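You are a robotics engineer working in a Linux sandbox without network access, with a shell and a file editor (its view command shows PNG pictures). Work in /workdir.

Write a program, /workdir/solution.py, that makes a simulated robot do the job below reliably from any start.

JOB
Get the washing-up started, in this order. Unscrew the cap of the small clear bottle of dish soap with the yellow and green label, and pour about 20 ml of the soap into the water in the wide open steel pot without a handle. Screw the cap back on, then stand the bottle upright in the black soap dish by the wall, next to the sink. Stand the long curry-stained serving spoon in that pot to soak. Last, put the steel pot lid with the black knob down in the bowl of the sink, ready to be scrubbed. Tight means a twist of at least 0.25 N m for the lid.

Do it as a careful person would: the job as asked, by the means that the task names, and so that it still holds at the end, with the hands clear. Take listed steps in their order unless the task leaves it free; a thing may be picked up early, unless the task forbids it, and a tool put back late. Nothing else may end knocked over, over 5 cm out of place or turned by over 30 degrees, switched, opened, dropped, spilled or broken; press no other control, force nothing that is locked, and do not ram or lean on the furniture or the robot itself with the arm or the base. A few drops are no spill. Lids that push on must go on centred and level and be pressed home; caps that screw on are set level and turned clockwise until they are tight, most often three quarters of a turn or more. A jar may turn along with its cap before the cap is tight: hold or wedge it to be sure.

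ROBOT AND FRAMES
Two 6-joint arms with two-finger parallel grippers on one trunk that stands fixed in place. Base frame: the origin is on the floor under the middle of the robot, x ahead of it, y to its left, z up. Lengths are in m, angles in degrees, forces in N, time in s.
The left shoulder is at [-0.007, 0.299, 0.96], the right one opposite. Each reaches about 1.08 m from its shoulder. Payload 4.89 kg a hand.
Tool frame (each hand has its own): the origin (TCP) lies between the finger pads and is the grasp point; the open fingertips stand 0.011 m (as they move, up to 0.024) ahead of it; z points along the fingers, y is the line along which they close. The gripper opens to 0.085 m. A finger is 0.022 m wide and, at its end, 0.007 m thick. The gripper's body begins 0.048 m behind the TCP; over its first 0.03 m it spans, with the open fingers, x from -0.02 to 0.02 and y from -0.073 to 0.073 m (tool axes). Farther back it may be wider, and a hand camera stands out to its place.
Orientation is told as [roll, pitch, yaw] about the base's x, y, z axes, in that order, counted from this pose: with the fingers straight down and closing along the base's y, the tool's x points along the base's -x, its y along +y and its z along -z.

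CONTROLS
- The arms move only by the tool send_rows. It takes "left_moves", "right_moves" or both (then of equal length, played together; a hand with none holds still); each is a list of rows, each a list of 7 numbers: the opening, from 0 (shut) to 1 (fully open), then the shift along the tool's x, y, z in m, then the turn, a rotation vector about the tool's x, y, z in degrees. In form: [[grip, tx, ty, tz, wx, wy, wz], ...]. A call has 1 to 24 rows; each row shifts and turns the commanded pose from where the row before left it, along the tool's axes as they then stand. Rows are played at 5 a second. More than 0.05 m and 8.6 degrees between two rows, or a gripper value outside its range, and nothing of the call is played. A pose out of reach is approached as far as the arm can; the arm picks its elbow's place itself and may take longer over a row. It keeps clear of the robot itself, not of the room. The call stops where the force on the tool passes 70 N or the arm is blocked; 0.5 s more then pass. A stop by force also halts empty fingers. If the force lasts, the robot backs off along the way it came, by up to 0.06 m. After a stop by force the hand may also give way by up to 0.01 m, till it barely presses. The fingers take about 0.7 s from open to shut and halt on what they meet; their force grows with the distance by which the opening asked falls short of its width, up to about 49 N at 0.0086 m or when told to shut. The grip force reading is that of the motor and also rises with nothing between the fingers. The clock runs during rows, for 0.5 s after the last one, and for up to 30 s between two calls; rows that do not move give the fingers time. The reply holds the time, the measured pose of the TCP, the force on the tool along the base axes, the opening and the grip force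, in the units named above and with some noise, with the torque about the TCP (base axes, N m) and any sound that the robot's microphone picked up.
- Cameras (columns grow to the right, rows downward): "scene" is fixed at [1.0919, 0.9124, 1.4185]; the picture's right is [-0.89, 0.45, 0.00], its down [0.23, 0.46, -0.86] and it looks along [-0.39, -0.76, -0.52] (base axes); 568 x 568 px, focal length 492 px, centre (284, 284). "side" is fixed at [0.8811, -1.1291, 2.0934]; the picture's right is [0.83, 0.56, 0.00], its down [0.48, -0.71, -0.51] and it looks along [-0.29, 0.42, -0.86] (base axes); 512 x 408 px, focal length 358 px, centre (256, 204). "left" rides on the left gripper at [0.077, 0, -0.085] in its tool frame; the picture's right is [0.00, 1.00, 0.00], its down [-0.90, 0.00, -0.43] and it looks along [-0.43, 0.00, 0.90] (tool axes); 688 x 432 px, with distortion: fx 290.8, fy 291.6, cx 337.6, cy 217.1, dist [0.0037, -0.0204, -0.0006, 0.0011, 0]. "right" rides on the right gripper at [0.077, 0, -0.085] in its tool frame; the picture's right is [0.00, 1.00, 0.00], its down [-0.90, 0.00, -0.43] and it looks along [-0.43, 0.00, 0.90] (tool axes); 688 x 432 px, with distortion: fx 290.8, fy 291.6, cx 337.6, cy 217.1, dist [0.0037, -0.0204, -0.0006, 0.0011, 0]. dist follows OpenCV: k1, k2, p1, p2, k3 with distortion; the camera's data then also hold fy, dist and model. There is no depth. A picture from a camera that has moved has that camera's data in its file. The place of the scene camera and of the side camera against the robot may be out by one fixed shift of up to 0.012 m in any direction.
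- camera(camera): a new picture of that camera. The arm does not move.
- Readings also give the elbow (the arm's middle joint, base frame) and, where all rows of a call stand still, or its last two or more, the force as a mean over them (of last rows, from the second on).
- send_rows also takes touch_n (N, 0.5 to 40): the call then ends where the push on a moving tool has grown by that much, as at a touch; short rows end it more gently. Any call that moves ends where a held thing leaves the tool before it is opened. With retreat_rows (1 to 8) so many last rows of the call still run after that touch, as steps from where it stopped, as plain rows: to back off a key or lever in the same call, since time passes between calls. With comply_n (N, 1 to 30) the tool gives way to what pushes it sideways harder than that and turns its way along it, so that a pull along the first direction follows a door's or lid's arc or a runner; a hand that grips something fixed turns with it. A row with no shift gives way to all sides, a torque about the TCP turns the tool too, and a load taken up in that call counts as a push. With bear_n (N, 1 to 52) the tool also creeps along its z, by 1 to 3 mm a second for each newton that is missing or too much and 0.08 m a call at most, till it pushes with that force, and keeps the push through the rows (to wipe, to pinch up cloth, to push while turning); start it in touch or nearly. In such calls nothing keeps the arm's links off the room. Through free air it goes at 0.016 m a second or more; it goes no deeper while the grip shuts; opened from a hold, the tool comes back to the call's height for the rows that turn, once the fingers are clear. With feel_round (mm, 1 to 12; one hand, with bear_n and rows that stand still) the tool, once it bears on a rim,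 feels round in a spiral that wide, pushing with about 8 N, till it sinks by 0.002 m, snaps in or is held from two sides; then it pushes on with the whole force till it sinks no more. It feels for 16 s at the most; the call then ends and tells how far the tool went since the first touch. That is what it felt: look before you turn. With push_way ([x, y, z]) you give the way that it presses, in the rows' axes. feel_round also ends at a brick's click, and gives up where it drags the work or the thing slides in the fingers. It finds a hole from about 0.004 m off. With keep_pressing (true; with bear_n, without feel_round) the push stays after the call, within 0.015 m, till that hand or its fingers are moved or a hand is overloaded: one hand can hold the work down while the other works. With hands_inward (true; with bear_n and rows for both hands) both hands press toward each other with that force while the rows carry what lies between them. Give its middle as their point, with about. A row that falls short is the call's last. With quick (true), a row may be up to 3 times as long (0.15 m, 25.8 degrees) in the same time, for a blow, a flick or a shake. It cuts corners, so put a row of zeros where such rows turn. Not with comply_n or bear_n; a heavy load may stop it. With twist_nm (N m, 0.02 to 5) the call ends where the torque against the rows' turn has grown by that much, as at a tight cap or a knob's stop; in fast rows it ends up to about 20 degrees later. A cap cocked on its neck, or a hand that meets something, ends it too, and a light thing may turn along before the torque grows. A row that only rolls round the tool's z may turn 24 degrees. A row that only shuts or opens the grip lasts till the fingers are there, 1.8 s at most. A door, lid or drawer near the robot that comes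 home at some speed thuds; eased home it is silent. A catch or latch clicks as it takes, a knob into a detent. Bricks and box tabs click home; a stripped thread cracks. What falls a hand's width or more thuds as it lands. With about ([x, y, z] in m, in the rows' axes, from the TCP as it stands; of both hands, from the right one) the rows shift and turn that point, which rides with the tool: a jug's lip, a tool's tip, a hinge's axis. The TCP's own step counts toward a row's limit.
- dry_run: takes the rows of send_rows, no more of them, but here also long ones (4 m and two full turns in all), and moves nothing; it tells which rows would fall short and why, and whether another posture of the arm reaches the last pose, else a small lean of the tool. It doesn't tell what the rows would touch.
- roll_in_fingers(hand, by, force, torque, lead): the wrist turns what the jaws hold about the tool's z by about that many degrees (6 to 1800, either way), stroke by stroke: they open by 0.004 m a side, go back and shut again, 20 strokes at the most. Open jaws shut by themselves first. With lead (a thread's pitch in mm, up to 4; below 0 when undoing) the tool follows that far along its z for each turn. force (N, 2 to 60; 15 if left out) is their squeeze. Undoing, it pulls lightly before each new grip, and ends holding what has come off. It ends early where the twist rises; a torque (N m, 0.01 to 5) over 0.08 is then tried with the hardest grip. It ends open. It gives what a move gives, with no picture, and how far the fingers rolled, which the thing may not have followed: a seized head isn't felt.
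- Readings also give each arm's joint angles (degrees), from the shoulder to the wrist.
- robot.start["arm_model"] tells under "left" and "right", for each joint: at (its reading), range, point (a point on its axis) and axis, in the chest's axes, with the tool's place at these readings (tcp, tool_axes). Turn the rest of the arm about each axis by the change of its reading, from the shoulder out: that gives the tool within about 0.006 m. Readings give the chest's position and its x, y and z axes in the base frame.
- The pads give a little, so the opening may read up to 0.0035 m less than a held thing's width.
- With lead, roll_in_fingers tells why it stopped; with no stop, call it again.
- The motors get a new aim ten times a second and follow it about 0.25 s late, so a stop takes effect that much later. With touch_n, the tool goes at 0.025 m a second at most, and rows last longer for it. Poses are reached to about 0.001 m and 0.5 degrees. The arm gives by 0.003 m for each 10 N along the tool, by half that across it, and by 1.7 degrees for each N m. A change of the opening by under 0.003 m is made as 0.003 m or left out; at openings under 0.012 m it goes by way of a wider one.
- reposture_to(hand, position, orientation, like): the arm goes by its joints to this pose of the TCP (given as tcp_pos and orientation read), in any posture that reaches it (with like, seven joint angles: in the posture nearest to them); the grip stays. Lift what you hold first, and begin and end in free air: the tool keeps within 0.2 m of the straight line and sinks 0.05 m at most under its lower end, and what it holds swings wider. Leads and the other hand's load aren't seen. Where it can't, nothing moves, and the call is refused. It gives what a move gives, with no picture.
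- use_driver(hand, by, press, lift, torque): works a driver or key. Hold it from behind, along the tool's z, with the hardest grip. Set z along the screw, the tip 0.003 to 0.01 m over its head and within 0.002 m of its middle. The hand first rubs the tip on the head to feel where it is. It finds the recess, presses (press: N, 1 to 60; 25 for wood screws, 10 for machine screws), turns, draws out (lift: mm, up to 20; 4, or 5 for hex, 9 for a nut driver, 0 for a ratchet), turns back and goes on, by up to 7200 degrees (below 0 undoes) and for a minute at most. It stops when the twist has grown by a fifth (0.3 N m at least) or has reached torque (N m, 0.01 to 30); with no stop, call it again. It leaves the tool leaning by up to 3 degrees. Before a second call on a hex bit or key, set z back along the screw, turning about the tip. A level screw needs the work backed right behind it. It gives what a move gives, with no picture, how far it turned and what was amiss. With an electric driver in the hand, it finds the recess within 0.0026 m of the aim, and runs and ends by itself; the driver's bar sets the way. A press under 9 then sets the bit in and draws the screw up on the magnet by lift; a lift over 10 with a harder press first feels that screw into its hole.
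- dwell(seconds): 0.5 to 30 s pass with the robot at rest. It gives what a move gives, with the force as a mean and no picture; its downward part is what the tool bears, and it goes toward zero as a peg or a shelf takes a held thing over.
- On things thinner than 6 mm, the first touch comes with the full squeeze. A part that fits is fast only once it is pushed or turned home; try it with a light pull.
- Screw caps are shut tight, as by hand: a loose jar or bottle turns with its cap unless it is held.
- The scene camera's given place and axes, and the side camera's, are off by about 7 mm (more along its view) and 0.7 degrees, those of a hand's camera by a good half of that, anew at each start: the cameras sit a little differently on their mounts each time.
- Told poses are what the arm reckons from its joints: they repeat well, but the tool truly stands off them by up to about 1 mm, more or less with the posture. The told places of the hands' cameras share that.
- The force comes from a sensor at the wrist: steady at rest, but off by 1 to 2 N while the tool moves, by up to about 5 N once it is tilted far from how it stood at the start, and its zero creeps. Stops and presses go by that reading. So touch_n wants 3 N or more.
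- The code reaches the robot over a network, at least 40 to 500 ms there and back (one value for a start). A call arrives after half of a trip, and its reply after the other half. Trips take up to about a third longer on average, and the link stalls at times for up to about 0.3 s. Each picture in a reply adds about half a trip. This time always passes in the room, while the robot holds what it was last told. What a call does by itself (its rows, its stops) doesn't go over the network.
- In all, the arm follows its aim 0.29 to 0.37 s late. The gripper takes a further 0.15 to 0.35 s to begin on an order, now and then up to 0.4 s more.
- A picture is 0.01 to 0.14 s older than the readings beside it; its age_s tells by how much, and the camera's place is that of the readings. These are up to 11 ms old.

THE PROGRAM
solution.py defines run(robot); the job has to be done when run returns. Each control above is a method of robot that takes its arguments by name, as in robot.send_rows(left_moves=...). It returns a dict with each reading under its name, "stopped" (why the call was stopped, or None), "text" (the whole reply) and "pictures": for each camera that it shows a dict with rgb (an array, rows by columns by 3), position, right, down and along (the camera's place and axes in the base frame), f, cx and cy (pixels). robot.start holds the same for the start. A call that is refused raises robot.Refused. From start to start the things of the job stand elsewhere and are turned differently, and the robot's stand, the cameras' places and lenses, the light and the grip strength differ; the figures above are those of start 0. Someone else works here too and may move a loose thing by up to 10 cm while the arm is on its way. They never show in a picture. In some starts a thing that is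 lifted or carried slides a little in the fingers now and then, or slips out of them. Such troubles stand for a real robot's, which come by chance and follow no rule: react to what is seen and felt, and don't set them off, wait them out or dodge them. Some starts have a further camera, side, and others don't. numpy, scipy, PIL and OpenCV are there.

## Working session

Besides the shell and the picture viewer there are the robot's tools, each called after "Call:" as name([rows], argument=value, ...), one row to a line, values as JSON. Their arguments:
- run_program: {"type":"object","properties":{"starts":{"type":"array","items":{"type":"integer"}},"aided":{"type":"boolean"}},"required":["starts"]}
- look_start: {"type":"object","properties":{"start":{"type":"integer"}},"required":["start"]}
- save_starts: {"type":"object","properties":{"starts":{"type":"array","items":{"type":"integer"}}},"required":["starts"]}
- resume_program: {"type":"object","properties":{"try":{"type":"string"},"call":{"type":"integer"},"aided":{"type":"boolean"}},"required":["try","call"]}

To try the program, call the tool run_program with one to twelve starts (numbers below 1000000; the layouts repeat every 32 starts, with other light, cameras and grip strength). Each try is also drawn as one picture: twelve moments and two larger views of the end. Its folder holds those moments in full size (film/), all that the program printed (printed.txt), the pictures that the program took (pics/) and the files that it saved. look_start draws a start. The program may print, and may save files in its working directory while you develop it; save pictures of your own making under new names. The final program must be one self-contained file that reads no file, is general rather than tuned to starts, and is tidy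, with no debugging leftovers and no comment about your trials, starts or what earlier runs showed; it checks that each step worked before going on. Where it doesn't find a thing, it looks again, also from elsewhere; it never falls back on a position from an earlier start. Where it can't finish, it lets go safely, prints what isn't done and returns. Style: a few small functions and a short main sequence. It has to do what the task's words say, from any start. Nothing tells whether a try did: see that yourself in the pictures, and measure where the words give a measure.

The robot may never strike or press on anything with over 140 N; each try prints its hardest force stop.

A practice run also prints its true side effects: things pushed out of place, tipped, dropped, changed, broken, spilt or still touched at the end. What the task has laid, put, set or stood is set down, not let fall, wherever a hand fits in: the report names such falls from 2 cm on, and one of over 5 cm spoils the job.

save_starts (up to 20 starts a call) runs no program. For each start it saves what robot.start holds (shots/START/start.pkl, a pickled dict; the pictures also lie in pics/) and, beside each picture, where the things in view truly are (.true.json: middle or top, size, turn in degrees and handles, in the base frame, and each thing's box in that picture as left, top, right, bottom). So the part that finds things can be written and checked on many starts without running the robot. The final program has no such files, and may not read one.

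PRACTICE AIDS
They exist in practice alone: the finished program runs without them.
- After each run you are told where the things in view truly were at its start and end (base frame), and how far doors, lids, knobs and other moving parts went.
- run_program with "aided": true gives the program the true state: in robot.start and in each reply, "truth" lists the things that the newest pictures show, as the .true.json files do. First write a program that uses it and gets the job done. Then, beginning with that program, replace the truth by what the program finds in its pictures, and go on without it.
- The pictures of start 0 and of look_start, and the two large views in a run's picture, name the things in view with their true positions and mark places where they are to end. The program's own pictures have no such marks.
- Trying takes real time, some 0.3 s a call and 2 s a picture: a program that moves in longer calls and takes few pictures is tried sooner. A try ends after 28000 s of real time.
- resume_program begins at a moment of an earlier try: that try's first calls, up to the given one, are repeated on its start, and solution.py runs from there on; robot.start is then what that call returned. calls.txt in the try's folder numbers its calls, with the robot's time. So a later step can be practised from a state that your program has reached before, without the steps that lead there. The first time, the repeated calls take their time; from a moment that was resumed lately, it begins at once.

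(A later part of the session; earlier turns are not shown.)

View /tmp/m.png

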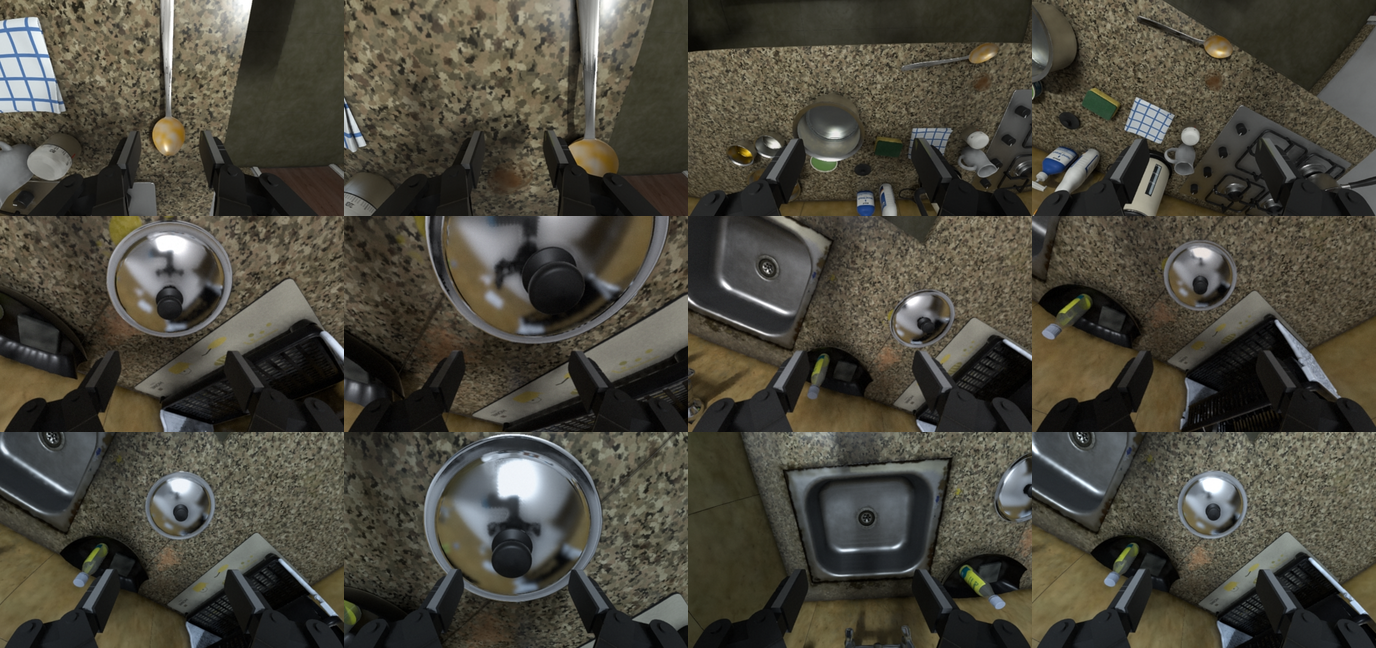

